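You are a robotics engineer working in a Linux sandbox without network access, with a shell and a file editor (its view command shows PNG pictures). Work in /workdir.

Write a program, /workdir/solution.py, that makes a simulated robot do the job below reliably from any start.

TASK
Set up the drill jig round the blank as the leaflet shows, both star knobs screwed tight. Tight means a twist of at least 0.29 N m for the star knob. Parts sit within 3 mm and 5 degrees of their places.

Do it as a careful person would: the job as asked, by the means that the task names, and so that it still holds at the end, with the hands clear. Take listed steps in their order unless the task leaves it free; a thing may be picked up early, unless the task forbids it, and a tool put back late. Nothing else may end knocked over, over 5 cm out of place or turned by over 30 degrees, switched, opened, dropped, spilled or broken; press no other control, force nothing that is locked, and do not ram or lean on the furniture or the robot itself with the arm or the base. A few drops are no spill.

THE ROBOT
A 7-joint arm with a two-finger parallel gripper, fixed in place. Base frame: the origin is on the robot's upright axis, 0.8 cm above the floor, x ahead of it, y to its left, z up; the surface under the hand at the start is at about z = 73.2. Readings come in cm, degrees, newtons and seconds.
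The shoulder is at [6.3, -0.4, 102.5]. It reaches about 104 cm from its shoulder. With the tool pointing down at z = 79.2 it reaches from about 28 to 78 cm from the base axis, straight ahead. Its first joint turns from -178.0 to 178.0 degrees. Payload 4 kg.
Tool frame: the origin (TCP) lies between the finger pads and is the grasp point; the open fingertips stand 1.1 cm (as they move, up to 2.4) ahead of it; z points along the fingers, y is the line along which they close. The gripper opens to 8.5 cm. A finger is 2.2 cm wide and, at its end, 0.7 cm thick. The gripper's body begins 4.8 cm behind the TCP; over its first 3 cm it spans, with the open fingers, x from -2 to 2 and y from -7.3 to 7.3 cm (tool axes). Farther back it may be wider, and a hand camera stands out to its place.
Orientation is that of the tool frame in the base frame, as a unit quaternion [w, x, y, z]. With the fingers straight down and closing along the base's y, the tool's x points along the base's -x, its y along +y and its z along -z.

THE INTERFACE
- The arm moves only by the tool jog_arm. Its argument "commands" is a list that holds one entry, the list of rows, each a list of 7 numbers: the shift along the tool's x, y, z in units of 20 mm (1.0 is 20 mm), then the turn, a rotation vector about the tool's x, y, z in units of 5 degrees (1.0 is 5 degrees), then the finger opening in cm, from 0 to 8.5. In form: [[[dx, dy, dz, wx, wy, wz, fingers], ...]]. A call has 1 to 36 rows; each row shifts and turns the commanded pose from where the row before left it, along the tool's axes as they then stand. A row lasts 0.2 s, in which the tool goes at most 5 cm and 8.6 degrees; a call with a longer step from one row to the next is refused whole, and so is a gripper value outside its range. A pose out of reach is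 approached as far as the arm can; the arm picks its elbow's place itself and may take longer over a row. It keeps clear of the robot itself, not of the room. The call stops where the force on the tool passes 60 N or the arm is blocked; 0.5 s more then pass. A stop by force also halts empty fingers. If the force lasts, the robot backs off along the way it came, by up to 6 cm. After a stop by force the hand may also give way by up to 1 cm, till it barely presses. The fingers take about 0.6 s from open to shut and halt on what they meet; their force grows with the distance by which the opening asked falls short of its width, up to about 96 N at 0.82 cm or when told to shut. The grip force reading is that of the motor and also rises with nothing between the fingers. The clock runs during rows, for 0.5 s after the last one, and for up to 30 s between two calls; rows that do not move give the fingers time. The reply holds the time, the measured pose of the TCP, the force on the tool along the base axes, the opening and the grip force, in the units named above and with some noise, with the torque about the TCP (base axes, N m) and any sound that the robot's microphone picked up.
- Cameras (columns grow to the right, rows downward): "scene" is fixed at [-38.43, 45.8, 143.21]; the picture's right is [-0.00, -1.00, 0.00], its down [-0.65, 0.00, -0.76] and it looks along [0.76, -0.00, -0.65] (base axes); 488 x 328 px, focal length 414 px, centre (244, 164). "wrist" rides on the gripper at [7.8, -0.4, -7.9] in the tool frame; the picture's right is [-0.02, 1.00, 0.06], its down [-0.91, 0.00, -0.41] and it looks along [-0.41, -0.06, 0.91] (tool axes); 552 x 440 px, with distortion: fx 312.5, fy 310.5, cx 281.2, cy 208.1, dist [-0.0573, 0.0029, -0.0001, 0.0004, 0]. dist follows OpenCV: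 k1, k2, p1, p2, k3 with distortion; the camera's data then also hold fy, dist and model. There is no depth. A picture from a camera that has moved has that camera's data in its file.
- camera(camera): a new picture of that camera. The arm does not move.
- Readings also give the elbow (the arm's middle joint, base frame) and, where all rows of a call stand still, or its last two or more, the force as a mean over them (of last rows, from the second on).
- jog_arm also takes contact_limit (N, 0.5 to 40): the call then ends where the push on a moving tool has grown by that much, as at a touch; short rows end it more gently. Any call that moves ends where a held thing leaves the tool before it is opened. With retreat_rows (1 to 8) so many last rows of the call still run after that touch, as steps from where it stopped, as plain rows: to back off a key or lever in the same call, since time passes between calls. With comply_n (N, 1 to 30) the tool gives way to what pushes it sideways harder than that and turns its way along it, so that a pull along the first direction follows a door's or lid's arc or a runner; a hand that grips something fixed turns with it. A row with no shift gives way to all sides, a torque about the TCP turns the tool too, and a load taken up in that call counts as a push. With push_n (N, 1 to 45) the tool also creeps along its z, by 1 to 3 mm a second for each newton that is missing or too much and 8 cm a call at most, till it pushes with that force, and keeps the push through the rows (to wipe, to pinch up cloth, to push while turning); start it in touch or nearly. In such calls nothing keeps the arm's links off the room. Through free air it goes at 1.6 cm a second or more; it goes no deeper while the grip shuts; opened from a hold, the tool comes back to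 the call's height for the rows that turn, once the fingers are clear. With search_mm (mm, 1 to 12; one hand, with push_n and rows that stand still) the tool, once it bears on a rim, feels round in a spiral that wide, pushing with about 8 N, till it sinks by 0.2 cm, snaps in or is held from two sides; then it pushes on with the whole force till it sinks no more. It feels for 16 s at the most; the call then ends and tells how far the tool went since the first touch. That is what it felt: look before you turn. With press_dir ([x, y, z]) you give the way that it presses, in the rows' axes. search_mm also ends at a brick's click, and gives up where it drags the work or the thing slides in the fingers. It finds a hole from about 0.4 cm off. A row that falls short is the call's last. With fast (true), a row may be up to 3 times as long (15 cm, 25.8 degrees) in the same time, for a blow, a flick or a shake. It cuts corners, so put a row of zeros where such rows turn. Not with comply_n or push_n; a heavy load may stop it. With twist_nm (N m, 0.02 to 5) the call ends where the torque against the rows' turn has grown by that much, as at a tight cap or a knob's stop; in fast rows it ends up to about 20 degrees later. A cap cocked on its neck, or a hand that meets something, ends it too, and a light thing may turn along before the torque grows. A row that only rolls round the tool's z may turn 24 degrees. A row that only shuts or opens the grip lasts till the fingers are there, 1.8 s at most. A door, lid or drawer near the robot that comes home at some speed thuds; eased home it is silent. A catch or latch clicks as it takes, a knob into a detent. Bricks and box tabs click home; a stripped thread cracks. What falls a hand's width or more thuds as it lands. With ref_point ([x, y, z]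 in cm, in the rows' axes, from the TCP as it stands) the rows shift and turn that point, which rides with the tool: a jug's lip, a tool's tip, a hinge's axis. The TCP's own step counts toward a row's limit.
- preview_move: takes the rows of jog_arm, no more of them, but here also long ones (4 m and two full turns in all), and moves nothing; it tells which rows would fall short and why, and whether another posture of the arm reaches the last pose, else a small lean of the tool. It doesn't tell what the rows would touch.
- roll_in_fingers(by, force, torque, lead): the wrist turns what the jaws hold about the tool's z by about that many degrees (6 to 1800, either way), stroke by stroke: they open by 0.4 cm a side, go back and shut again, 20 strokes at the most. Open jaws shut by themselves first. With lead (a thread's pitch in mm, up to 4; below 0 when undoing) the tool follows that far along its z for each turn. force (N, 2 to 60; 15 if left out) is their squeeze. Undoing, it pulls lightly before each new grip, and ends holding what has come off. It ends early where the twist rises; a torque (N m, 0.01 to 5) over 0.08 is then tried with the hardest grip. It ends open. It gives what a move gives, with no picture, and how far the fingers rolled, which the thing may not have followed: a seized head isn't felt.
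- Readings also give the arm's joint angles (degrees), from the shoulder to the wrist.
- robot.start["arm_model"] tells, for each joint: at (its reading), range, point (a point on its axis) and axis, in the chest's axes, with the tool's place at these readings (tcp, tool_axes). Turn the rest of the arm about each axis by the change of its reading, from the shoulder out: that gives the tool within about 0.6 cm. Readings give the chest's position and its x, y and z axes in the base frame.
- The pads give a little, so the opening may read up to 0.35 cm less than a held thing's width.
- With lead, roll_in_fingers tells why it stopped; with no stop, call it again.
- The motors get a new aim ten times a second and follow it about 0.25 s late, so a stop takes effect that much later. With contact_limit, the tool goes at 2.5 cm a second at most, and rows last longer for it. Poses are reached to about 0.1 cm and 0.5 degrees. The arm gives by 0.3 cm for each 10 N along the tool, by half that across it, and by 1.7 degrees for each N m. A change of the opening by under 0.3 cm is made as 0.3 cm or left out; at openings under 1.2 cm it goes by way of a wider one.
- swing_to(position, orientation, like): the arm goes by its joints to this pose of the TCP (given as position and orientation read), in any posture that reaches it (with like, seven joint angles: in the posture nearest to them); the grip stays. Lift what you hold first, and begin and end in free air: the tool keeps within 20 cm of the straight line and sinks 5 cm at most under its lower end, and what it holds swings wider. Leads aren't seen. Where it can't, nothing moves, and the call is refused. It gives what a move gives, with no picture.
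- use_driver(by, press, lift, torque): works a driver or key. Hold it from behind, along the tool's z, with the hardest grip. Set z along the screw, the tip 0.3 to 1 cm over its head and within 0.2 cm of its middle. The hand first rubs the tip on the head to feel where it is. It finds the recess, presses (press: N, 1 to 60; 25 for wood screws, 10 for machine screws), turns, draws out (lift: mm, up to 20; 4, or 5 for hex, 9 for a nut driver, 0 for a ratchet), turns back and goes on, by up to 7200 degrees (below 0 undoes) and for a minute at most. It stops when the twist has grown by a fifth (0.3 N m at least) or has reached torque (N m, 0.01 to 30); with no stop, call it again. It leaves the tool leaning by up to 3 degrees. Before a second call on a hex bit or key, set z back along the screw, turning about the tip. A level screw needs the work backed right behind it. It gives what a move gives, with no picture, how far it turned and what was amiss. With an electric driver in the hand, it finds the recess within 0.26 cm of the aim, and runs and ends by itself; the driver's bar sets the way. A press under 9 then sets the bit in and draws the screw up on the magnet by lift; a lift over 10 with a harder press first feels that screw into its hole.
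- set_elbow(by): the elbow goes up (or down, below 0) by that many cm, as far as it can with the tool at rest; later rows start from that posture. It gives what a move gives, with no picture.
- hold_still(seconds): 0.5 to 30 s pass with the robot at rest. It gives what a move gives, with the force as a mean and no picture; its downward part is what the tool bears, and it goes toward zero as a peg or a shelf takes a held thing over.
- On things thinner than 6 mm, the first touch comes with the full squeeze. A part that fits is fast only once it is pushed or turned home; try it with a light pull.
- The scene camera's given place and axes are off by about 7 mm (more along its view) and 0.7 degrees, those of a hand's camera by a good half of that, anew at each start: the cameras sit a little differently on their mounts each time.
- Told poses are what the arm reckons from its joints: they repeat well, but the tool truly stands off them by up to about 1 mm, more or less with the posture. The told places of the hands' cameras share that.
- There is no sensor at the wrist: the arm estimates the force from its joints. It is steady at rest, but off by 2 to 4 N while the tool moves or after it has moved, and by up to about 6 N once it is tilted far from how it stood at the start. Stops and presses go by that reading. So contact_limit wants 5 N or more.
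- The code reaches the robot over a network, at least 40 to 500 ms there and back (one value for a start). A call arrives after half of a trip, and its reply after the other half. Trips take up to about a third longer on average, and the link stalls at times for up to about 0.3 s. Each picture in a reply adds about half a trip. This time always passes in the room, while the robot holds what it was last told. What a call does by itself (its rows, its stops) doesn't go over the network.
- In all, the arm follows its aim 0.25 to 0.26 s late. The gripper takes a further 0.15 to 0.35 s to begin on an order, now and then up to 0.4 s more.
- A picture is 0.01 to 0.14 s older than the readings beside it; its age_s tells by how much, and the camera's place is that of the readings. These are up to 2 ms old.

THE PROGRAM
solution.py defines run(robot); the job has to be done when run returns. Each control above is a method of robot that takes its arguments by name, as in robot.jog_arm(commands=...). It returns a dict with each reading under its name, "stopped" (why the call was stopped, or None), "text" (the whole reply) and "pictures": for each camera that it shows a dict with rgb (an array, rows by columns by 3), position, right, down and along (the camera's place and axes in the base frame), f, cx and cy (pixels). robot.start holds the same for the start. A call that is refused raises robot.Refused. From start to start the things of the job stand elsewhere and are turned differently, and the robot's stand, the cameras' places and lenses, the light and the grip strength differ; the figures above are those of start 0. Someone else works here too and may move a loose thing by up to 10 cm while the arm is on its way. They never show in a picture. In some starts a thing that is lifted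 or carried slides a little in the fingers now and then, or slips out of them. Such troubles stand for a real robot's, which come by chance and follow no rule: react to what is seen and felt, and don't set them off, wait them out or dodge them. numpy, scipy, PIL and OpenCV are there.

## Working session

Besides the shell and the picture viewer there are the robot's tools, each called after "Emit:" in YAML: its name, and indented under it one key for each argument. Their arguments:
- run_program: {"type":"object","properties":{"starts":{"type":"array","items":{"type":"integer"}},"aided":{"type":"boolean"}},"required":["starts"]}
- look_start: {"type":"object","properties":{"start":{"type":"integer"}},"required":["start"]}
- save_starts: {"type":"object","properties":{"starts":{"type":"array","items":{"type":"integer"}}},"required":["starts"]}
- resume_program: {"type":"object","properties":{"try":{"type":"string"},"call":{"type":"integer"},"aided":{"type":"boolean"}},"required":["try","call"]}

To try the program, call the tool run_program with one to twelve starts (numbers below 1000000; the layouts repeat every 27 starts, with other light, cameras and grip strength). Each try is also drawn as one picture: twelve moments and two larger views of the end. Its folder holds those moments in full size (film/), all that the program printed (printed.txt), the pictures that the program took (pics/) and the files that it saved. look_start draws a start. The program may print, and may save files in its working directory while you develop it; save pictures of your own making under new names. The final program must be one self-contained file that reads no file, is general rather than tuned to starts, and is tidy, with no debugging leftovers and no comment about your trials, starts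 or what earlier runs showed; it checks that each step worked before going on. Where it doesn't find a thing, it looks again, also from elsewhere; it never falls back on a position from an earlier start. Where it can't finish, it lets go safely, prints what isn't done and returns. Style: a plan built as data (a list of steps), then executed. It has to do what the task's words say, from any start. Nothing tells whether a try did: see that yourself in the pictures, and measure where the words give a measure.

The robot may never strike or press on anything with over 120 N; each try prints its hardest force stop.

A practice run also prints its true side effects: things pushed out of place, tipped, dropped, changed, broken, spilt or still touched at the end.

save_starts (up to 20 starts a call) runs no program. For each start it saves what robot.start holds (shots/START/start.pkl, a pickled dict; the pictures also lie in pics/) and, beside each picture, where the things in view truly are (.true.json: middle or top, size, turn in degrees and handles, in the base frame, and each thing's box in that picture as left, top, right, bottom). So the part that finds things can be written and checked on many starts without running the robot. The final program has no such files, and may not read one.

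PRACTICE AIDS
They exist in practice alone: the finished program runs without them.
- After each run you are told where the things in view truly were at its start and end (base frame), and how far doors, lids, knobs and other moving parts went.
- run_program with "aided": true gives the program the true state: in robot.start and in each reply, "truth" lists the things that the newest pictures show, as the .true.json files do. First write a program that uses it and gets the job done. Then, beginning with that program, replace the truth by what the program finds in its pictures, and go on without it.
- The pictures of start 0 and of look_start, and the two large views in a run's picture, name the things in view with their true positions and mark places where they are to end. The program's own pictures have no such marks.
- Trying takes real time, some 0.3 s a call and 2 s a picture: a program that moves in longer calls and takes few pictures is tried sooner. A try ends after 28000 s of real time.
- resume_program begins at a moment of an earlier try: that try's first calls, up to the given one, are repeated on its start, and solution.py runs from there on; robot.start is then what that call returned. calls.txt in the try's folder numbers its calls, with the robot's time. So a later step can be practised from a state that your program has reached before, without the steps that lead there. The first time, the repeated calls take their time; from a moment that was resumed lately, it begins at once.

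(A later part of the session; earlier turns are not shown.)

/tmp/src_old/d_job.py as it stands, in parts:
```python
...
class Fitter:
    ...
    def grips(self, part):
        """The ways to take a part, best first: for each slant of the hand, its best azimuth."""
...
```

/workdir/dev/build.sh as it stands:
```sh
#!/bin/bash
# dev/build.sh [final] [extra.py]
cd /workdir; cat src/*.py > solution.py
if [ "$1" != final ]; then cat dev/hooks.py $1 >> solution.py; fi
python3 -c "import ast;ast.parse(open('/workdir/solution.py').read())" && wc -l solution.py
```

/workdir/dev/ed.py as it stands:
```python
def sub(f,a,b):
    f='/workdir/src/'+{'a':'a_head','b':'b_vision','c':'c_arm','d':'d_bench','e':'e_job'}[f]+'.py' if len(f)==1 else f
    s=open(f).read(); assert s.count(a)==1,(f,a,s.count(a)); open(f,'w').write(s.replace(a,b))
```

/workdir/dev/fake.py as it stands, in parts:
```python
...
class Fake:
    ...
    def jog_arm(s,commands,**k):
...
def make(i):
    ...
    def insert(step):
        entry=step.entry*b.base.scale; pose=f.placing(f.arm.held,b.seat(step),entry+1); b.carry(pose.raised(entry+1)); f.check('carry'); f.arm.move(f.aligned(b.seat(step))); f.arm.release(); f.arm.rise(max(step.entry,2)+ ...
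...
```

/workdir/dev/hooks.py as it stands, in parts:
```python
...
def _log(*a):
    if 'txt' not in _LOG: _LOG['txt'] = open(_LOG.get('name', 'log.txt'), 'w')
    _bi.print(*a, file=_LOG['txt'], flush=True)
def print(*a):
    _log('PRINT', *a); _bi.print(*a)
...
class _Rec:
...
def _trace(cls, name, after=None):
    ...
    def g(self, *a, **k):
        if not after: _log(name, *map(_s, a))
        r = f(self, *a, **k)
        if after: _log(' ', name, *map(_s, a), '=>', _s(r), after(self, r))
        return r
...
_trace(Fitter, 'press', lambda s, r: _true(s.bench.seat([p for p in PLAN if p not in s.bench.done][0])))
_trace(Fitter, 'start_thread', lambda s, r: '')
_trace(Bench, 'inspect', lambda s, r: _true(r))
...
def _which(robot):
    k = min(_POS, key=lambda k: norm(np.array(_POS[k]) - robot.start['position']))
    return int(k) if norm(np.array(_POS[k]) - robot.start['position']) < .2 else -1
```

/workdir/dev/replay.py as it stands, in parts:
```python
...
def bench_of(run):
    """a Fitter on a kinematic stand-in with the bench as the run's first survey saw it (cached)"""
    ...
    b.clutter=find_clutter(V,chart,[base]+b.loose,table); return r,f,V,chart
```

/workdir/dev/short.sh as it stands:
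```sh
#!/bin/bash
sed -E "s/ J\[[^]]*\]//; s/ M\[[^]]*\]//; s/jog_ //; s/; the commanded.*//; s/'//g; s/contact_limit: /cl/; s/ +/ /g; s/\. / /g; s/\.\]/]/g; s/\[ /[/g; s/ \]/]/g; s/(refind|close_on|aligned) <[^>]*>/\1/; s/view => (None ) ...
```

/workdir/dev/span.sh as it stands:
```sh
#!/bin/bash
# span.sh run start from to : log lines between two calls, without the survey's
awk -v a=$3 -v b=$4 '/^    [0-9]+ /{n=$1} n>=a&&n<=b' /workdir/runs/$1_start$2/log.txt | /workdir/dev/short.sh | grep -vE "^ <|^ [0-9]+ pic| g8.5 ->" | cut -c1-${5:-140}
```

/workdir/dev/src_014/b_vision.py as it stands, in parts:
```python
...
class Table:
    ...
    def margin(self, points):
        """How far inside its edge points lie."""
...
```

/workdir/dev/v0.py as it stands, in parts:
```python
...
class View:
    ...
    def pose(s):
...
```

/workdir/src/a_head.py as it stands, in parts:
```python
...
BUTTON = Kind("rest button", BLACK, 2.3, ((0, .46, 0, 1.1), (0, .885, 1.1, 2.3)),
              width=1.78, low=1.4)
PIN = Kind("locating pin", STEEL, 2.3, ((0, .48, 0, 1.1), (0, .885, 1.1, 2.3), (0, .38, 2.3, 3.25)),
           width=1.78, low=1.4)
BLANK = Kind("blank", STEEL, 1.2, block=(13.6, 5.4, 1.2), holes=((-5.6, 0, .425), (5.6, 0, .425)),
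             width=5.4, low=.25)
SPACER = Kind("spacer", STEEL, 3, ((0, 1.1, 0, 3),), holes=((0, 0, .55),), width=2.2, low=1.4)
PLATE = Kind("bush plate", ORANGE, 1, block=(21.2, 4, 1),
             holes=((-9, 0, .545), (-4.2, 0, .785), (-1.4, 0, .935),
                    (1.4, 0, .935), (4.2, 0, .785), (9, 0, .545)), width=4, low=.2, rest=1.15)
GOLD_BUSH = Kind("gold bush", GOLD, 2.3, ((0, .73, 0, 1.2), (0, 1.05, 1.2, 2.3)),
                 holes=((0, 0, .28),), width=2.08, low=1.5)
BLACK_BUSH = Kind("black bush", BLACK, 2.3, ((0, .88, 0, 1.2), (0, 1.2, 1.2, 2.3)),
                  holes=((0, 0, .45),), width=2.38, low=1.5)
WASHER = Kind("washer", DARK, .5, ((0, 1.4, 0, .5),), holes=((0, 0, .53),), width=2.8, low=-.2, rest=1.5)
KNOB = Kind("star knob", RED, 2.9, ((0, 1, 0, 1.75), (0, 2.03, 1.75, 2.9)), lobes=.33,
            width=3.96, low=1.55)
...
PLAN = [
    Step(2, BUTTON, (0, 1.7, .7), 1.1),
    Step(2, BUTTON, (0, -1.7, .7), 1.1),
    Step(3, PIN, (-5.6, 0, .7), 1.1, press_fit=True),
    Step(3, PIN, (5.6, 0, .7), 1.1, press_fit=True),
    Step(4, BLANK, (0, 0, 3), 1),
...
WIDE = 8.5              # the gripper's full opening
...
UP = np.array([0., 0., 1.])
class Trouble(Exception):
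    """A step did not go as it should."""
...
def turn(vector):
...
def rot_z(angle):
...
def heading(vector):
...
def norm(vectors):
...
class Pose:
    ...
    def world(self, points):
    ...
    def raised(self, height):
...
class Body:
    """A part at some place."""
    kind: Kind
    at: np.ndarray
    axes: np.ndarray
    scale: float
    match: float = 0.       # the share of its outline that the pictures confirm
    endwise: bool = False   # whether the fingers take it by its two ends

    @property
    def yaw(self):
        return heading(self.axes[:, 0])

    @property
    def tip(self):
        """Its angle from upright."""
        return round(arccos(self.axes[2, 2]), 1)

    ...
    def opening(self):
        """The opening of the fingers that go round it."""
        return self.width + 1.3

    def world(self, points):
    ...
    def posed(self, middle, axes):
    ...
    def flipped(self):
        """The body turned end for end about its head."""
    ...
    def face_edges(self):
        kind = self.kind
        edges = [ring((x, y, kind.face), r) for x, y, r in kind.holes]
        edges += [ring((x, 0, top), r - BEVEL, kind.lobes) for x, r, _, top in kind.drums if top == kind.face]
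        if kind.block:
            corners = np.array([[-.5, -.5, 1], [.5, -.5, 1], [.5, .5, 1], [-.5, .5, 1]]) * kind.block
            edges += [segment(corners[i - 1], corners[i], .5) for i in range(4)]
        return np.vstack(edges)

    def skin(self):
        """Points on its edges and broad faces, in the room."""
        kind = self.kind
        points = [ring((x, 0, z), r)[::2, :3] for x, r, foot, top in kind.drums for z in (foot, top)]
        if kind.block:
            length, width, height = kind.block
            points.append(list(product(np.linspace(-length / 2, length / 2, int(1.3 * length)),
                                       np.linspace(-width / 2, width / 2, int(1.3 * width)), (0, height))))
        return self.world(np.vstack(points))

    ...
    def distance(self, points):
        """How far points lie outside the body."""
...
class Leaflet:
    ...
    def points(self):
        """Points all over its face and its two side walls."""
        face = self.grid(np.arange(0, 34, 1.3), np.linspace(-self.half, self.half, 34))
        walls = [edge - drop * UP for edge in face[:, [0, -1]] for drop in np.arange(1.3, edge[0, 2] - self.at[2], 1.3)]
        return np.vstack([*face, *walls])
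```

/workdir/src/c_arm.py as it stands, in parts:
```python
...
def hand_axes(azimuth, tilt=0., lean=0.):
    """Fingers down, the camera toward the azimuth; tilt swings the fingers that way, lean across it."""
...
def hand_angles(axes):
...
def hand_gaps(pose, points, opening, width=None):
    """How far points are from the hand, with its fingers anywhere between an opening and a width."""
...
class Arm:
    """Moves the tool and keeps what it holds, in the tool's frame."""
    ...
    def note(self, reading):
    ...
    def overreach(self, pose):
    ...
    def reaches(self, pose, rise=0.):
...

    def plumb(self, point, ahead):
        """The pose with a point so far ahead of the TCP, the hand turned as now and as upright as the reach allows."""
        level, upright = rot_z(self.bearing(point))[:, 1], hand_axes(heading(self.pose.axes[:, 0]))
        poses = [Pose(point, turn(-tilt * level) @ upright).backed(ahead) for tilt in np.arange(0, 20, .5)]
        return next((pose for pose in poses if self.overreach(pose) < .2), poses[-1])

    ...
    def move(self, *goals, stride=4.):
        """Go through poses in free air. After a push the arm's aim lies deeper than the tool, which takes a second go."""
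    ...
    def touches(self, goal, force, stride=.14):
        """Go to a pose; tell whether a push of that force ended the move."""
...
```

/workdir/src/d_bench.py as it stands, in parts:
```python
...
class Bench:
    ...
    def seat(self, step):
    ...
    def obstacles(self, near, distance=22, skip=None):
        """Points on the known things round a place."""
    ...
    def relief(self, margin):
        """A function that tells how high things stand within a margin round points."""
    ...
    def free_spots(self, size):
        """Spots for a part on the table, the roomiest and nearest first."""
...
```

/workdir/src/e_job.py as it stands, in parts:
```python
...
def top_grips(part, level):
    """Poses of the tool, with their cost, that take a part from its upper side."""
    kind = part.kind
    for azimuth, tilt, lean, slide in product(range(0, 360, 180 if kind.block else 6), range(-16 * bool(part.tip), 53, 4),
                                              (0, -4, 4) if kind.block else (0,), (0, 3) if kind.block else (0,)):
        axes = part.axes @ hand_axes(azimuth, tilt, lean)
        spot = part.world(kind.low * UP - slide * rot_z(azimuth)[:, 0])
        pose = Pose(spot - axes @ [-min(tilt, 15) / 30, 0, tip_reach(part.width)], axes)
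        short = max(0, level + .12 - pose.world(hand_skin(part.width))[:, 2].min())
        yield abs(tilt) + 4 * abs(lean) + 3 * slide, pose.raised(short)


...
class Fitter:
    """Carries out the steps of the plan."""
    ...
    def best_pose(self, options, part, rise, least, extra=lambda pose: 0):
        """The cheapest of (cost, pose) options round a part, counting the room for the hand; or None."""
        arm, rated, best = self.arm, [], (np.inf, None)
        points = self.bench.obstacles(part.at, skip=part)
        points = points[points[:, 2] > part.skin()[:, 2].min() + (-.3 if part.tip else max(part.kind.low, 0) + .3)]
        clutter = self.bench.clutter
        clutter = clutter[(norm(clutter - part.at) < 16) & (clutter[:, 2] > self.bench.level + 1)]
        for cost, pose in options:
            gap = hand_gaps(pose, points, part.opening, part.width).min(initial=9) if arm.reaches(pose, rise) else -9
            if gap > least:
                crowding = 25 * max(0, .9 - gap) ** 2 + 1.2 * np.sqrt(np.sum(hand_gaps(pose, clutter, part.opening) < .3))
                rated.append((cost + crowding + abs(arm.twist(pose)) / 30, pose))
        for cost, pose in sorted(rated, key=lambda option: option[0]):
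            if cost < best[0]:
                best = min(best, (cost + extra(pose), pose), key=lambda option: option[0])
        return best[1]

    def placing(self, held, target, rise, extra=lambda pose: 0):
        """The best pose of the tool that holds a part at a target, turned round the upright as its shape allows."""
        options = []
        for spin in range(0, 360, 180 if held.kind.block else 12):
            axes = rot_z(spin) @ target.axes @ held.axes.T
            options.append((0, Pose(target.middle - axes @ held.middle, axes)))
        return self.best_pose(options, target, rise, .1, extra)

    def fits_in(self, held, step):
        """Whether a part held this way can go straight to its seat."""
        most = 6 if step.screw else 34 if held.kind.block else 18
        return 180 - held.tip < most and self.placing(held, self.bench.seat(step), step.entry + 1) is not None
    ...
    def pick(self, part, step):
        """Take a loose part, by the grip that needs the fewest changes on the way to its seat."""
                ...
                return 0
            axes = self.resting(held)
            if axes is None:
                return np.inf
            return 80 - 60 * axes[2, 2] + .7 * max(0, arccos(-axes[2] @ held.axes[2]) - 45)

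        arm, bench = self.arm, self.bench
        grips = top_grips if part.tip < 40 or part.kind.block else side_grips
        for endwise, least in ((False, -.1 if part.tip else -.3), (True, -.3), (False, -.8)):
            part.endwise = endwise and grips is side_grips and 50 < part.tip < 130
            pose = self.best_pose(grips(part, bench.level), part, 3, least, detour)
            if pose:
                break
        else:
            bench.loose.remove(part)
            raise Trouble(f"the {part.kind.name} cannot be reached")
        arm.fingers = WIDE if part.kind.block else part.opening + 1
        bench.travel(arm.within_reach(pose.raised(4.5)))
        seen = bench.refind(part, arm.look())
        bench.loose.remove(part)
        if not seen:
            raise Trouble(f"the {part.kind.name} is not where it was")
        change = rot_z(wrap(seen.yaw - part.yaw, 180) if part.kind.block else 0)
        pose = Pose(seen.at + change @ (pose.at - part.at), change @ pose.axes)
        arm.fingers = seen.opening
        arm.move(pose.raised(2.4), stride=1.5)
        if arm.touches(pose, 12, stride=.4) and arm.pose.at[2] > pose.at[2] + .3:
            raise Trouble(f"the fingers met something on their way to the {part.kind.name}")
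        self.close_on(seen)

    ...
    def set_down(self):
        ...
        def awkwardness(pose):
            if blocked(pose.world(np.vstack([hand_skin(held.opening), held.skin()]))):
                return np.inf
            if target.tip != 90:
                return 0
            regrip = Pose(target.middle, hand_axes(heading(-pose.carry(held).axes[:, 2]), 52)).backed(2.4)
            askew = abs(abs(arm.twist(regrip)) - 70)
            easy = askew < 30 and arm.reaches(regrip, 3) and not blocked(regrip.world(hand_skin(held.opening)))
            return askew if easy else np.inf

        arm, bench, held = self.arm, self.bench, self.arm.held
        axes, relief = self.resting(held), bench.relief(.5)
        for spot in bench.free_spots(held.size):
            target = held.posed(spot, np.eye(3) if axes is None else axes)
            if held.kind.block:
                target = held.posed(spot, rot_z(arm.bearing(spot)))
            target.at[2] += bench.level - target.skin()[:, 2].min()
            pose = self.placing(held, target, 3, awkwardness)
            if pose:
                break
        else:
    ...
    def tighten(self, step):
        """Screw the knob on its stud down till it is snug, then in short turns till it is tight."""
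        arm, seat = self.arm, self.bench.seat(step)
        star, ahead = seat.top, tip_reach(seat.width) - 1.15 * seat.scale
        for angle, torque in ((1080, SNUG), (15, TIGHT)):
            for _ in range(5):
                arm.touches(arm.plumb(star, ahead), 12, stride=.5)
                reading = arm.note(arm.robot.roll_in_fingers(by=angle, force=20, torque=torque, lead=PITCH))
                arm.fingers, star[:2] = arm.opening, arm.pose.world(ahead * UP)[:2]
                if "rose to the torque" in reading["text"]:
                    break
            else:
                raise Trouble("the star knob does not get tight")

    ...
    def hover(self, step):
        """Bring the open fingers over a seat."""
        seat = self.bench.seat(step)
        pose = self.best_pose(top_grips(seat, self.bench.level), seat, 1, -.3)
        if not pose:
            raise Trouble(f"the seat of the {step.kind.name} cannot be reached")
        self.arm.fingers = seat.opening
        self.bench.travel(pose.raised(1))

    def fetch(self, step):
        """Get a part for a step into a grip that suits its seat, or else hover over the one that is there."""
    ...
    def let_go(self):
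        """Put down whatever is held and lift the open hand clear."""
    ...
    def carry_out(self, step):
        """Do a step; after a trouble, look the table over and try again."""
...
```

```bash
cd /workdir && python3 - <<'E'
exec(open('dev/ed.py').read())
sub('a','''    endwise: bool = False   # whether the fingers take it by its two ends
''','''    endwise: bool = False   # whether the fingers take it by its two ends
    play: float = 1.3       # between it and the open fingers
''')
sub('a','return self.width + 1.3','return self.width + self.play')
sub('a','''for x, r, foot, top in kind.drums for z in (foot, top)]''','''for x, r, foot, top in kind.drums
                  for z in np.linspace(foot, top, 2 + int((top - foot) / 1.8))]''')
sub('e','''    for azimuth, tilt, lean, slide in product(range(0, 360, 180 if kind.block else 6), range(-16 * bool(part.tip), 53, 4),
                                              (0, -4, 4) if kind.block else (0,), (0, 3) if kind.block else (0,)):
        axes = part.axes @ hand_axes(azimuth, tilt, lean)
        spot = part.world(kind.low * UP - slide * rot_z(azimuth)[:, 0])
''','''    if kind.block:
        ways = product((0, 180), (0, -4, 4), (0, 3), (kind.low,))
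    else:
        ways = product(range(0, 360, 6), (0,), (0,), (kind.low, kind.face - .6) if kind is SPACER else (kind.low,))
    for (azimuth, lean, slide, low), tilt in product(ways, range(-16 * bool(part.tip), 53, 4)):
        axes = part.axes @ hand_axes(azimuth, tilt, lean)
        spot = part.world(low * UP - slide * rot_z(azimuth)[:, 0])
''')
sub('e','yield abs(tilt) + 4 * abs(lean) + 3 * slide, pose','yield abs(tilt) + 4 * abs(lean) + 3 * slide + 12 * (low - kind.low), pose')
sub('e','''        for endwise, least in ((False, -.1 if part.tip else -.3), (True, -.3), (False, -.8)):
            part.endwise = endwise and grips is side_grips and 50 < part.tip < 130
            pose''','''        ends = (False, True) if grips is side_grips and 50 < part.tip < 130 else (False,)
        for (play, least), endwise in product(((1.3, .05), (.7, -.05), (.7, -.4), (.7, -.8)), ends):
            part.play, part.endwise = play, endwise
            pose''')
sub('e','''        arm.move(pose.raised(2.4), stride=1.5)
        if arm.touches(pose, 12, stride=.4) and''','''        arm.touches(pose.raised(3), 12, stride=.4)
        if arm.touches(pose, 12, stride=.4) and''')
E
cat dev/t27.py; cat dev/t13.py; dev/build.sh
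```

```text
# planning for toppled parts with the kinematic stand-in
exec(open('/workdir/dev/fake.py').read())
rng=np.random.default_rng(int(sys.argv[1])); CONE={BUTTON:(90,69),PIN:(90,),SPACER:(90,),GOLD_BUSH:(90,75),BLACK_BUSH:(90,75),KNOB:(62,90),WASHER:(90,)}
def rest(p,place,tip,yaw,level):
    p=p.posed(place,rot_z(yaw)@turn([0,tip,0])@rot_z(rng.uniform(0,360))); p.at[2]+=level-p.skin()[:,2].min(); return p
for n in range(int(sys.argv[2])):
    i=rng.integers(27); r,f=make(i); b=f.bench; kind=list(CONE)[n%7]; k=[s.kind for s in PLAN].index(kind)
    b.done=PLAN[:k]; b.loose=[p for p in b.loose if p.kind in [s.kind for s in PLAN[k:]] and p.kind is not kind]
    relief=b.relief(2)
    while True:
        place=b.base.world([rng.uniform(-30,30),rng.uniform(-16,16),0])
        if relief(place)<=b.level and b.table.margin(place)>2: break
    tip=rng.choice(CONE[kind]+((180,) if len(kind.drums)>1 and kind is not PIN else ()))
    p=rest(replace(b.base,kind=kind),place,tip,rng.uniform(0,360),b.level); b.loose.append(p)
    b.inspect=lambda g: rest(replace(g,match=1.,endwise=False),g.middle,rng.choice(CONE[kind]),heading(g.axes[:,2]),b.level)
    t0=time.time(); f.notes=[]
    try: f.fetch(PLAN[k]); f.insert(PLAN[k])
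    except (Trouble,r.Refused) as e: f.notes.append('TROUBLE %s'%e)
    print(i,kind.name,'tip',tip,'r%d'%norm(place[:2]),'dir%d'%wrap(heading(p.axes[:,2])-f.arm.bearing(place)),'gap%.1f'%p.distance(b.obstacles(p.at,90,p)).min(),','.join(f.notes),'%.0fs cpu%.0f'%(r.t,time.time()-t0),flush=True)
exec(open('/workdir/dev/fake.py').read())
for i in (map(int,sys.argv[1:]) if sys.argv[1:] else range(27)):
    r,f=make(i); b=f.bench; t0=time.time(); out=[]
    for step in PLAN:
        if any(p.kind is step.kind for p in b.loose):
            f.notes=[]
            try: f.fetch(step); f.insert(step)
            except (Trouble,r.Refused) as e: f.notes.append('TROUBLE %s'%e); f.arm.held=None; r.trace.clear()
            n=[x for x in f.notes if x not in('t0','t4','t8','t3','t7')]
            if n: out.append(step.kind.name.split()[-1]+':'+','.join(n))
        b.done.append(step)
    print(i,' | '.join(out),'%.0fs cpu %.0fs'%(r.t,time.time()-t0),flush=True)
1702 solution.py
```

```bash
cd /workdir && cat dev/par.sh; (python3 dev/t13.py 0 1 2 3 4 5 6 7 8 9 10 11 12 13 > /tmp/o1 2>&1 & python3 dev/t13.py 14 15 16 17 18 19 20 21 22 23 24 25 26 > /tmp/o2 2>&1; wait); cat /tmp/o1 /tmp/o2 | cut -c1-150
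```

```text
#!/bin/bash
# par.sh script "args1" "args2" [v]: two halves at once, joined in /tmp/a.png
export OMP_NUM_THREADS=1 OPENBLAS_NUM_THREADS=1; python3 $1 /tmp/b1.png $2 & python3 $1 /tmp/b2.png $3; wait
python3 -c "
import cv2,numpy as np
a,b=cv2.imread('/tmp/b1.png'),cv2.imread('/tmp/b2.png'); ax=0 if '$4' else 1; n=max(a.shape[1-ax],b.shape[1-ax])
a,b=[np.pad(i,[(0,(n-i.shape[k])*(k!=ax)) for k in (0,1)]+[(0,0)]) for i in (a,b)]; cv2.imwrite('/tmp/a.png',np.concatenate([a,b],ax))"
0 pin:t12 283s cpu 7s
1  288s cpu 7s
2 pin:t12 289s cpu 7s
3  288s cpu 7s
4 button:pick h0.1 p9.0 CRAMP16,t16 | bush:pick h-0.0 p9.0 ,t24,STAGE 302s cpu 8s
5 button:pick h1.0 p9.0 CRAMP26 | bush:t44,STAGE 309s cpu 8s
6 button:pick h0.9 p9.0 CRAMP17 | bush:pick h0.2 p9.0 ,t16 295s cpu 7s
7 bush:t20,STAGE 310s cpu 8s
8 knob:pick h-0.5 p9.0 ,(20, 27, ([0.53, 3.33, 0.65]), ([-4.59, 24.28,  5.41])),t40,stage h-0.4 p-0.2 ,(0, 42, ([0.54, 3.18, 0.76]), ([-4.59, 24.28,  
9 button:pick h0.3 p9.0  283s cpu 7s
10  296s cpu 7s
11 button:pick h1.9 p9.0 CRAMP17 | bush:t24,STAGE | knob:pick h-0.0 p9.0 ,carry h0.1 p0.7  315s cpu 7s
12  298s cpu 7s
13 button:pick h1.1 p9.0 CRAMP5 | spacer:pick h0.2 p9.0 ,t16 | bush:t16 | washer:t32,STAGE 315s cpu 8s
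14 blank:t16 | bush:t28,STAGE 306s cpu 9s
15 button:t12 285s cpu 7s
16 plate:carry h1.7 p0.2  | bush:t20,STAGE | knob:t32,STAGE 323s cpu 8s
17 pin:t12 | bush:t12 293s cpu 7s
18 button:pick h1.1 p9.0 CRAMP16 | bush:t12 285s cpu 7s
19 button:pick h1.8 p9.0 CRAMP15 | pin:t16 | knob:pick h0.1 p9.0  285s cpu 7s
20 button:t28,STAGE | bush:t16 293s cpu 7s
21  301s cpu 7s
22 blank:t28 287s cpu 7s
23 blank:t16 | bush:t16 | knob:t16,STAGE 310s cpu 8s
24 button:pick h1.8 p9.0 CRAMP22 | bush:pick h0.1 p9.0 ,t48,STAGE | bush:t16 313s cpu 7s
25 bush:t12 290s cpu 7s
26 pin:t12 | blank:t24 289s cpu 7s
```

```bash
cd /workdir && cat dev/fake.py
```

```text
# kinematic stand-in for the robot, for planning tests
exec(open('/workdir/dev/common.py').read())
LF=pickle.load(open('/workdir/dev/leaf2.pkl','rb'))
class Fake:
    class Refused(Exception): pass
    def __init__(s,i):
        s.start=pickle.load(open(f'/workdir/shots/{i}/start.pkl','rb')); s.pose=tool_pose(s.start); s.width=0; s.trace=[]; s.t=0; s.j7=s.start['joint angles'][6]; s.arm=None
    def set_elbow(s,by): return s.jog_arm([[[0,0,0,0,0,0,8.5]]])
    def jog_arm(s,commands,**k):
        rows=np.array(commands[0]); assert 1<=len(rows)<=36
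        for r in rows:
            if norm(r[:3])*2>5 or norm(r[3:6])*5>(24 if not r[:5].any() else 8.6): raise s.Refused('long row %s'%r)
            old=s.arm.twist(s.pose)
            s.pose=Pose(s.pose.world(2*r[:3]),s.pose.axes@turn(5*r[3:6])); s.t+=.2
            s.j7+=wrap(s.arm.twist(s.pose)-old); s.op=max(r[6],s.width if r[6]==0 else 0)
            s.trace.append((s.pose,s.op,s.arm.held,s.j7))
        s.t+=1
        x,y,z,w=Rotation.from_matrix(s.pose.axes).as_quat()
        return {'position':s.pose.at,'orientation':[w,x,y,z],'opening':s.op,'joint angles':[0,0,0,0,0,0,s.j7],'text':'','stopped':None}
def make(i):
    r=Fake(i); f=Fitter(r); r.arm=f.arm; b=f.bench
    T=json.load(open(f'/workdir/shots/{i}/pics/000_scene.true.json'))['things']; s=T[0]['size'][0]/22.4
    B=[Body(NAME[t['name']],np.array([*t['centre'][:2],t['foot_top_z'][0]]),rot_z(t.get('yaw') or 0),s,1.) for t in T if t['name'] in NAME]
    b.base,b.loose=B[0],B[1:]; x=LF[i]; b.leaflet=lf=Leaflet(np.array([x[0],x[1],b.level]),rot_z(np.degrees(x[2])),21.6*x[4])
    t=b.table=Table.__new__(Table); t.at=lf.at-2*lf.axes[:,0]; t.axes=lf.axes; t.half=np.array([28,38.])
    f.arm.look=lambda: None; b.refind=lambda part,view: part; b.inspect=lambda g: replace(g,match=1.)
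    close=f.close_on
    def close_on(p): r.width=p.width; close(p)
    f.close_on=close_on
    def insert(step):
        entry=step.entry*b.base.scale; pose=f.placing(f.arm.held,b.seat(step),entry+1); b.carry(pose.raised(entry+1)); f.check('carry'); f.arm.move(f.aligned(b.seat(step))); f.arm.release(); f.arm.rise(max(step.entry,2)+2); r.trace.clear()
    f.insert=insert; f.notes=[]
    def check(tag,skip=None):
        hand=part=9; top=0; sh=99; el=0; wr=0
        for k,(pose,op,held,j7) in enumerate(r.trace):
            pts=b.obstacles(pose.at,30,skip); g=hand_gaps(pose,pts,op); f.worst=(k,len(r.trace),pose.local(pts[g.argmin()]),pts[g.argmin()]-b.base.at) if g.min(initial=9)<hand else getattr(f,'worst',0); hand=min(hand,g.min(initial=9)); el=max(el,f.arm.cramp(pose))
            if held:
                h=pose.carry(held); part=min(part,h.distance(pts).min(initial=9)); top=max(top,h.skin()[:,2].min()-b.level)
            if abs(j7)>170: f.notes.append('J7!')
        f.last=(hand,part,top,len(r.trace))
        if hand<.3 or part<.3 or el>2: f.notes.append('%s h%.1f p%.1f %s'%(tag,hand,part,'CRAMP%d'%el*int(el>2)))
        if hand<-.2: f.notes.append(str(f.worst).replace('array',''))
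        f.paths.append((tag,np.array([p.at for p,*_ in r.trace]))); r.trace.clear()
    f.check=check; f.paths=[]
    pick=f.pick
    def pick2(part,step):
        pick(part,step); f.check('pick'); f.notes.append('t%d'%(180-f.arm.held.tip))
    f.pick=pick2
    sd=f.set_down
    def sd2():
        sd(); f.check('stage',b.loose[-1]); f.notes.append('STAGE%s'%('' if not b.loose[-1].tip else '-lying r%d d%d g%.1f'%(norm(b.loose[-1].at[:2]),wrap(heading(b.loose[-1].axes[:,2])-f.arm.bearing(b.loose[-1].at)),b.loose[-1].distance(b.obstacles(b.loose[-1].at,90,b.loose[-1])).min())))
    f.set_down=sd2
    return r,f
```

```bash
cd /workdir && python3 dev/t13.py 8; grep -A6 "^pick <star knob" runs/014_start8/log.txt | dev/short.sh | grep -E "pick|g0.0" | cut -c1-120; python3 - <<'E'
exec(open('/workdir/dev/fake.py').read())
r,f=make(8); b=f.bench; b.done=PLAN[:14]; b.loose=[p for p in b.loose if p.kind is KNOB]
for p in b.loose:
    print(p.at,(p.at-b.leaflet.at)@b.leaflet.axes,b.leaflet.half)
E
```

```text
8 knob:pick h-0.5 p9.0 ,(20, 27, ([0.53, 3.33, 0.65]), ([-4.59, 24.28,  5.41])),t40,stage h-0.4 p-0.2 ,(0, 42, ([0.54, 3.18, 0.76]), ([-4.59, 24.28,  5.41])),STAGE 312s cpu 8s
pick <knob [42.85 69.67 74.48] y81.5 t0.0 m0.69> #14:knob
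 413 t973 n1 g0.0 -> <[42.42 69.82 78.43] [3.44 28.27 -0.04]> F[3 1 0] op4.16/86 
pick <knob [34.97 61.88 74.48] y5.3 t0.0 m0.73> #14:knob
 445 t1065 n1 g0.0 -> <[34.97 61.81 78.36] [65.09 -0.07 0.32]> F[1 -0 -1] op4.28/86 
pick <knob [43.47 17.18 74.48] y43.7 t0.0 m0.69> #15:knob
 468 t1326 n1 g0.0 -> <[43.53 17.16 78.36] [19.7 -0.02 -0.11]> F[0 0 -1] op4.24/86 
[42.9 69.7 74.5] [ 6.51 21.89  0.  ] 19.71515652978656
```

```bash
cd /workdir && python3 - <<'E'
exec(open('dev/ed.py').read())
sub('a','np.arange(1.3, edge[0, 2] - self.at[2], 1.3)','np.arange(.7, edge[0, 2] - self.at[2], .7)')
sub('e','''"""The cheapest of (cost, pose) options round a part, counting the room for the hand; or None."""''','''"""The cheapest of (cost, pose) options round a part, counting the room for the hand; the pose may be None."""''')
sub('e','''                crowding = 25 * max(0, .9 - gap) ** 2 + 1.2 * np.sqrt(np.sum(hand_gaps(pose, clutter, part.opening) < .3))
''','''                crowding = 25 * max(0, .9 - gap) ** 2 + 300 * max(0, -gap)
                crowding += 1.2 * np.sqrt(np.sum(hand_gaps(pose, clutter, part.opening) < .3))
''')
sub('e','        return best[1]\n','        return best\n')
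sub('e','return self.best_pose(options, target, rise, .1, extra)','return self.best_pose(options, target, rise, .1, extra)[1]')
sub('e','''        pose = self.best_pose(top_grips(seat''','''        _, pose = self.best_pose(top_grips(seat''')
s=open('src/e_job.py').read()
a=s.index("        for (play, least), endwise in"); b=s.index("        arm.fingers = WIDE if part.kind.block")
s=s[:a]+'''        options = []
        for part.play, part.endwise in product((1.3, .7), ends):
            cost, pose = self.best_pose(grips(part, bench.level), part, 3, -.8, detour)
            options.append((cost - 30 * part.play + 40 * part.endwise, pose, part.play, part.endwise))
        _, pose, part.play, part.endwise = min(options, key=lambda option: option[0])
        if not pose:
            bench.loose.remove(part)
            raise Trouble(f"the {part.kind.name} cannot be reached")
'''+s[b:]
open('src/e_job.py','w').write(s)
E
dev/build.sh; export OMP_NUM_THREADS=1; (python3 dev/t13.py 0 1 2 3 4 5 6 7 8 9 10 11 12 13 > /tmp/o1 2>&1 & python3 dev/t13.py 14 15 16 17 18 19 20 21 22 23 24 25 26 > /tmp/o2 2>&1; wait); cat /tmp/o1 /tmp/o2 | grep -E "h-|h0|TROUB|Err" | cut -c1-200; (python3 dev/t27.py 1 42 > /tmp/o1 2>&1 & python3 dev/t27.py 2 42 > /tmp/o2 2>&1; wait); cat /tmp/o1 /tmp/o2 | grep -E "TROUB|Err|h-0.[3-9]" | cut -c1-200
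```

```text
1703 solution.py
4 button:pick h0.1 p9.0 CRAMP16,t16 | bush:pick h0.0 p9.0 ,t16,carry h0.2 p0.4  283s cpu 10s
6 button:pick h0.9 p9.0 CRAMP17 | bush:pick h0.2 p9.0 ,t16 295s cpu 10s
8 knob:pick h-0.4 p9.0 ,(19, 27, ([0.4 , 3.81, 0.66]), ([-5.08, 23.83,  5.59])),t52,stage h-0.2 p-0.0 ,STAGE 313s cpu 11s
9 button:pick h0.3 p9.0  283s cpu 10s
11 button:pick h1.9 p9.0 CRAMP17 | bush:t24,STAGE | knob:pick h-0.0 p9.0 ,carry h0.1 p0.7  315s cpu 10s
13 button:pick h1.1 p9.0 CRAMP5 | spacer:pick h0.2 p9.0 ,t16 | bush:t16 | washer:t32,STAGE 315s cpu 12s
19 button:pick h1.8 p9.0 CRAMP15 | pin:t16 | knob:pick h0.1 p9.0  285s cpu 11s
24 button:pick h1.8 p9.0 CRAMP22 | bush:pick h0.0 p9.0 ,t44,STAGE | bush:t16 313s cpu 11s
```

```bash
cd /workdir && export OMP_NUM_THREADS=1; python3 - <<'E'
exec(open('/workdir/dev/replay.py').read()); exec(open('/workdir/dev/fake.py').read().split('\n',2)[2])
r,f,V,chart=bench_of('014/8'); b=f.bench; b.done=PLAN[:14]; b.loose=[p for p in b.loose if p.kind is KNOB]
p=max(b.loose,key=lambda p:p.at[1]); print((p.at-b.leaflet.at)@b.leaflet.axes,b.leaflet.half,heading(b.leaflet.axes[:,0]))
pts=b.obstacles(p.at,skip=p); pts=pts[pts[:,2]>p.at[2]+1.85]
for p.play in (1.3,.7):
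    best={}
    for c,pose in top_grips(p,b.level):
        if f.arm.reaches(pose,3): best[c]=max(best.get(c,(-9,0)),(round(hand_gaps(pose,pts,p.opening,p.width).min(),2),int(hand_angles(pose.axes)[0])))
    print(' '.join('%d:%.2f/%d'%(c,*best[c]) for c in sorted(best)))
f.pick(p,PLAN[14]); print(f.notes)
E
python3 dev/replay.py 2 014/8:410,411 2>/dev/null || python3 dev/replay.py 2 014/8:410; dev/span.sh 014 8 408 416
```

```text
[ 4.11 24.96 -0.8 ] 20.30000000000029 42.702308249951834
16:-0.61/28 20:-0.10/22 24:0.22/16 28:0.65/4 32:0.68/4 36:0.86/-1 40:0.88/-1 44:0.95/-1 48:1.00/-1 52:1.04/-1
16:-0.72/28 20:-0.06/22 24:0.28/16 28:0.68/4 32:0.68/4 36:0.94/-1 40:0.94/-1 44:0.94/-1 48:1.01/-1 52:1.12/-1
['t28']
 track_<base [47.08 42.01 74.48] y142.1 t0.0 m0.98> ERR [-0.02 -0.09 -0.02] tilt 0 yaw -38.0
 proud #13:washer => 0.16 ERR [0.06 -0.05 0.01] tilt 180 yaw 55.0
attempt #14:knob
pick <knob [42.85 69.67 74.48] y81.5 t0.0 m0.69> #14:knob
 409 t968 n17 g6.6 -> <[42.33 69.64 82.86] [3.56 28.27 -0.07]> F[2 1 0] op6.60/0 
 refind <knob [42.92 69.74 74.48] y81.3 t0.0 m0.62> ERR [0.02 0.04 -0.02] tilt 0 yaw -129.0
 411 t969 n2 g5.6 -> <[42.27 69.64 80.68] [3.37 27.8 0.23]> F[2 1 1] op5.60/0 
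 412 t971 n6 g5.6 {cl12} -> <[42.39 69.79 78.34] [3.44 28.27 -0.04]> F[3 1 0] op5.60/0 
 413 t973 n1 g0.0 -> <[42.42 69.82 78.43] [3.44 28.27 -0.04]> F[3 1 0] op4.16/86 
 close_on => None <knob [-1.43 -0 3.72] y-79.3 t151.7 m0.62>
set_down
 414 t977 n17 g0.0 -> <[33.52 57.24 79.45] [85.23 28.01 0.02]> F[1 1 -0] op3.04/0 topped in row 16: the held thing left the tool
PRINT Picture 9 of the leaflet: the knob left the fingers.
let_go
 415 t978 n1 g4.1 -> <[33.54 57.23 79.45] [85.21 27.93 0.1]> F[1 1 -1] op4.16/0 
 416 t980 n7 g4.1 -> <[33.5 57.21 92.44] [85.06 28.01 0.06]> F[1 1 -1] op4.20/0 
```

View /tmp/a.png

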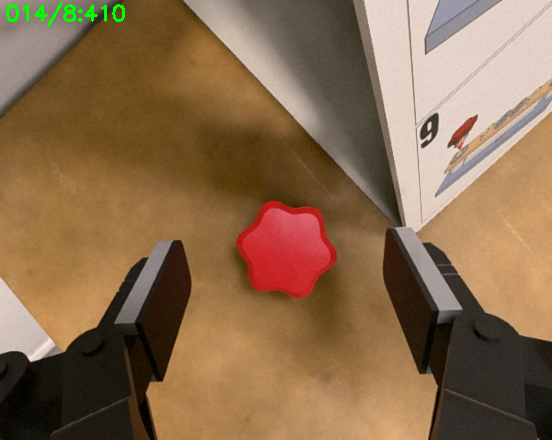

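```bash
cd /workdir && export OMP_NUM_THREADS=1; cat > dev/t33.py <<'E'
# flip an upside-down pin out of its hole, on benches as real surveys saw them
exec(open('/workdir/dev/replay.py').read()); exec(open('/workdir/dev/fake.py').read().split('\n',2)[2])
for run in sys.argv[1:]:
    r,f,V,chart=bench_of(run); b=f.bench; b.done=PLAN[:3]; b.loose=[p for p in b.loose if p.kind not in (BUTTON,PIN)]
    b.loose.append(replace(b.seat(PLAN[3]).flipped(),match=1.)); t0=time.time()
    try: f.fetch(PLAN[3]); f.insert(PLAN[3])
    except Trouble as e: f.notes.append('TROUBLE %s'%e)
    print(run,len(b.clutter),len(b.free_spots(2)),f.notes,'%.0fs'%(time.time()-t0),flush=True)
E
(python3 dev/t33.py 014/23 014/0 014/1 014/2 014/3 014/4 > /tmp/o1 2>&1 & python3 dev/t33.py 014/6 014/7 014/8 014/14 014/18 014/22 > /tmp/o2 2>&1; wait); cat /tmp/o1 /tmp/o2 | cut -c1-220
```

```text
014/23 7671 273 ['pick h0.3 p9.0 ', 't132', 'TROUBLE there is no free spot for the locating pin'] 33s
014/0 8966 175 ['pick h0.2 p9.0 ', 't132', 'TROUBLE there is no free spot for the locating pin'] 27s
014/1 10151 145 ['t136', 'TROUBLE there is no free spot for the locating pin'] 39s
014/2 6337 218 ['t136', 'stage h0.2 p0.7 ', 'STAGE-lying r69 d-86 g3.6', 't44', 'STAGE', 't0'] 35s
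014/3 7968 220 ['pick h0.3 p9.0 ', 't132', 'STAGE-lying r66 d-98 g5.9', 't44', 'STAGE', 't0'] 38s
014/4 9823 248 ['pick h0.3 p9.0 CRAMP16', 't136', 'STAGE-lying r68 d87 g5.0', 't60', 'STAGE', 't0'] 41s
014/6 9361 314 ['pick h0.3 p9.0 CRAMP17', 't136', 'STAGE-lying r66 d101 g4.1', 't44', 'STAGE', 't0'] 39s
014/7 7604 283 ['pick h0.3 p9.0 ', 't132', 'STAGE-lying r69 d87 g5.2', 't52', 'STAGE', 't0'] 31s
014/8 13228 235 ['t136', 'TROUBLE there is no free spot for the locating pin'] 36s
014/14 8064 235 ['pick h0.2 p9.0 ', 't132', 'TROUBLE there is no free spot for the locating pin'] 18s
014/18 10124 265 ['pick h0.3 p9.0 CRAMP16', 't136', 'TROUBLE there is no free spot for the locating pin'] 38s
014/22 7005 278 ['pick h0.2 p9.0 ', 't132', 'STAGE-lying r71 d91 g6.4', 't44', 'STAGE', 't0'] 30s
```

```bash
cd /workdir && export OMP_NUM_THREADS=1; python3 - <<'E'
exec(open('dev/ed.py').read())
sub('e','''            if target.tip != 90:
                return 0''','''            if target.tip != 90 or not choosy:
                return 0''')
sub('e','''        for spot in bench.free_spots(held.size):''','''        for choosy, spot in product((True, False), bench.free_spots(held.size)):''')
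E
dev/build.sh; cat > dev/t34.py <<'E'
# toppled parts (half of them against something) on benches as real surveys saw them
exec(open('/workdir/dev/replay.py').read()); exec(open('/workdir/dev/fake.py').read().split('\n',2)[2])
CONE={BUTTON:(90,69),PIN:(90,),SPACER:(90,),GOLD_BUSH:(90,75),BLACK_BUSH:(90,75),KNOB:(62,90)}
def rest(p,place,tip,yaw,level):
    p=p.posed(place,rot_z(yaw)@turn([0,tip,0])@rot_z(rng.uniform(0,360))); p.at[2]+=level-p.skin()[:,2].min(); return p
for run in sys.argv[1:]:
    r,f,V,chart=bench_of(run); b=f.bench; L=b.loose; rng=np.random.default_rng(int(run.split('/')[1]))
    for kind in CONE:
        k=[s.kind for s in PLAN].index(kind); b.done=PLAN[:k]; b.loose=[p for p in L if p.kind in [s.kind for s in PLAN[k:]] and p.kind is not kind]; f.arm.held=None; r.trace.clear()
        pts=np.vstack([b.obstacles(b.base.at,60),b.clutter]); relief=b.relief(.5); near=rng.random()<.6
        while True:
            place=b.base.world([rng.uniform(-25,25),rng.uniform(-16,16),0]); tip=rng.choice(CONE[kind]+((180,) if len(kind.drums)>1 and kind is not PIN else ()))
            p=rest(replace(b.base,kind=kind),place,tip,rng.uniform(0,360),b.level); gap=p.distance(pts).min()
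            if relief(place)<=b.level and b.table.margin(place)>2 and gap>0 and (gap<.3 or not near): break
        b.loose.append(p); b.inspect=lambda g: rest(replace(g,match=1.,endwise=False),g.middle,rng.choice(CONE[kind]) if g.tip<150 else 180,heading(g.axes[:,2]),b.level)
        t0=time.time(); f.notes=[]
        try: f.fetch(PLAN[k]); f.insert(PLAN[k])
        except (Trouble,r.Refused) as e: f.notes.append('TROUBLE %s'%e)
        print(run,kind.name,'tip',tip,'r%d'%norm(place[:2]),'gap%.1f'%gap,'base%.1f'%b.base.distance(p.skin()).min(),','.join(n for n in f.notes if n[0]!='(' and not ('h' in n[4:8] and 'h-' not in n)),'cpu%.0f'%(time.time()-t0),flush=True)
E
(python3 dev/t33.py 014/23 014/0 014/1 > /tmp/o1 2>&1 & python3 dev/t33.py 014/8 014/14 014/18 > /tmp/o2 2>&1; wait); cat /tmp/o1 /tmp/o2 | cut -c1-220; (timeout 380 python3 dev/t34.py 014/23 014/0 014/1 014/2 > /tmp/o1 2>&1 & timeout 380 python3 dev/t34.py 014/8 014/14 014/18 014/22 > /tmp/o2 2>&1; wait); cat /tmp/o1 /tmp/o2 | wc -l; cat /tmp/o1 /tmp/o2 | grep -E "TROUB|Err|h-|(lying.*){3}" | cut -c1-220
```

```text
1703 solution.py
014/23 7671 273 ['pick h0.3 p9.0 ', 't132', 'STAGE-lying r53 d64 g4.7', 't44', 'STAGE', 't0'] 38s
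014/0 8966 175 ['pick h0.2 p9.0 ', 't132', 'STAGE-lying r61 d-61 g3.8', 't88', 'STAGE-lying r59 d-84 g2.8', 't60', 'STAGE', 't0'] 37s
014/1 10151 145 ['t136', 'stage h0.1 p0.7 ', 'STAGE-lying r51 d133 g2.0', 't92', 'STAGE-lying r73 d-109 g2.6', 't44', 'stage h0.6 p0.3 ', 'STAGE', 't0'] 48s
014/8 13228 235 ['t136', 'STAGE-lying r68 d-104 g4.3', 't60', 'STAGE', 't0'] 42s
014/14 8064 235 ['pick h0.2 p9.0 ', 't132', 'STAGE-lying r66 d65 g2.7', 't88', 'STAGE-lying r66 d-115 g2.8', 't56', 'stage h-0.1 p2.2 ', 'STAGE', 't0'] 26s
014/18 10124 265 ['pick h0.3 p9.0 CRAMP16', 't136', 'stage h0.2 p0.7 ', 'STAGE-lying r68 d-98 g1.5', 't92', 'STAGE-lying r68 d95 g2.1', 't44', 'STAGE', 't0'] 47s
48
014/23 gold bush tip 75 r58 gap0.2 base-0.3 pick h-0.0 p9.0 ,t64,STAGE,t0 cpu5
014/2 gold bush tip 180 r73 gap0.1 base3.0 pick h-0.1 p9.0 ,t160,STAGE-lying r58 d139 g4.1,t136,STAGE-lying r56 d91 g5.7,t44,STAGE,t0 cpu17
014/8 locating pin tip 90 r69 gap0.0 base-0.8 pick h-0.3 p9.0 ,t44,STAGE,t0 cpu3
014/14 locating pin tip 90 r67 gap0.1 base-0.8 pick h-0.3 p9.0 ,t88,STAGE-lying r64 d89 g1.7,t64,STAGE,t4 cpu8
014/14 spacer tip 90 r57 gap0.2 base8.0 pick h-0.1 p9.0 ,t48,STAGE,t0 cpu4
014/18 rest button tip 69 r54 gap0.2 base3.9 pick h-0.1 p9.0 CRAMP16,t56,stage h-0.2 p-0.0 ,STAGE,t0 cpu4
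014/18 gold bush tip 90 r70 gap0.2 base6.2 pick h-0.1 p9.0 ,t40,STAGE,t0 cpu4
```

```bash
cd /workdir && python3 - <<'E'
exec(open('dev/ed.py').read())
sub('c','def plumb(self, point, ahead):','def plumb(self, point, ahead, spare=0.):')
sub('c','if self.overreach(pose) < .2), poses[-1])','if self.overreach(pose) < -spare), poses[-1])')
sub('e','arm.plumb(star, ahead), 12','arm.plumb(star, ahead, spare=2.5), 12')
sub('dev/hooks.py',"_trace(Fitter, 'start_thread'","_trace(Fitter, 'check_tip', lambda s, r: 'tip %.3f' % (s.arm.opening / s.bench.base.scale))\n_trace(Fitter, 'start_thread'")
E
cat > dev/x5.py <<'E'
# injected drops; a failed step is skipped so that the later ones are still tried
_PLAIN, _NDROP = {4, 14}, 3
def _run(robot):
    n = _which(robot); rng = np.random.default_rng(int(abs(sum(robot.start['position'])) * 100) + _SEED); armed = []
    drops = [] if n in _PLAIN else list(rng.choice(16, _NDROP, replace=False))
    jog, insert, plumb = Arm.jog, Fitter.insert, Arm.plumb
    def insert2(s, step):
        armed.clear()
        if PLAN.index(step) in drops: drops.remove(PLAN.index(step)); armed.append(1)
        return insert(s, step)
    def jog2(s, rows, **k):
        if armed and s.held and not k and len(rows) > 7:
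            armed.clear(); i = rng.integers(2, len(rows) - 2); _log('INJECT row', i, len(rows))
            r = s.robot.jog_arm(commands=[[[*map(float, row), 0. if j < i else float(s.held.width + .8)] for j, row in enumerate(rows[:i + 4])]])
            name, s.held = s.held.kind.name, None; s.note(r); s.fingers = s.opening
            raise Trouble('INJ ' + name)
        return jog(s, rows, **k)
    Fitter.insert, Arm.jog = insert2, jog2
    if n < 0: Arm.plumb = lambda s, p, a, spare=0.: plumb(s, p, a, spare / 2)
    fitter = Fitter(robot)
    for step in PLAN:
        if not fitter.carry_out(step):
            print('FAILED', PLAN.index(step)); fitter.bench.done.append(step)
            if step.kind in (SPACER, PLATE, WASHER, BLANK) or not fitter.bench.table: return
    fitter.let_go(); print('END')
_SEED = 1
_seen = []
def print(*a):
    _log('PRINT', *a); t = ' '.join(map(str, a)).replace(' of the leaflet', '').replace('Picture ', 'P').replace('the ', '')
    if t not in _seen[-2:]: _bi.print(t)
    _seen.append(t)
E
dev/build.sh dev/x5.py
```

```text
1735 solution.py
```

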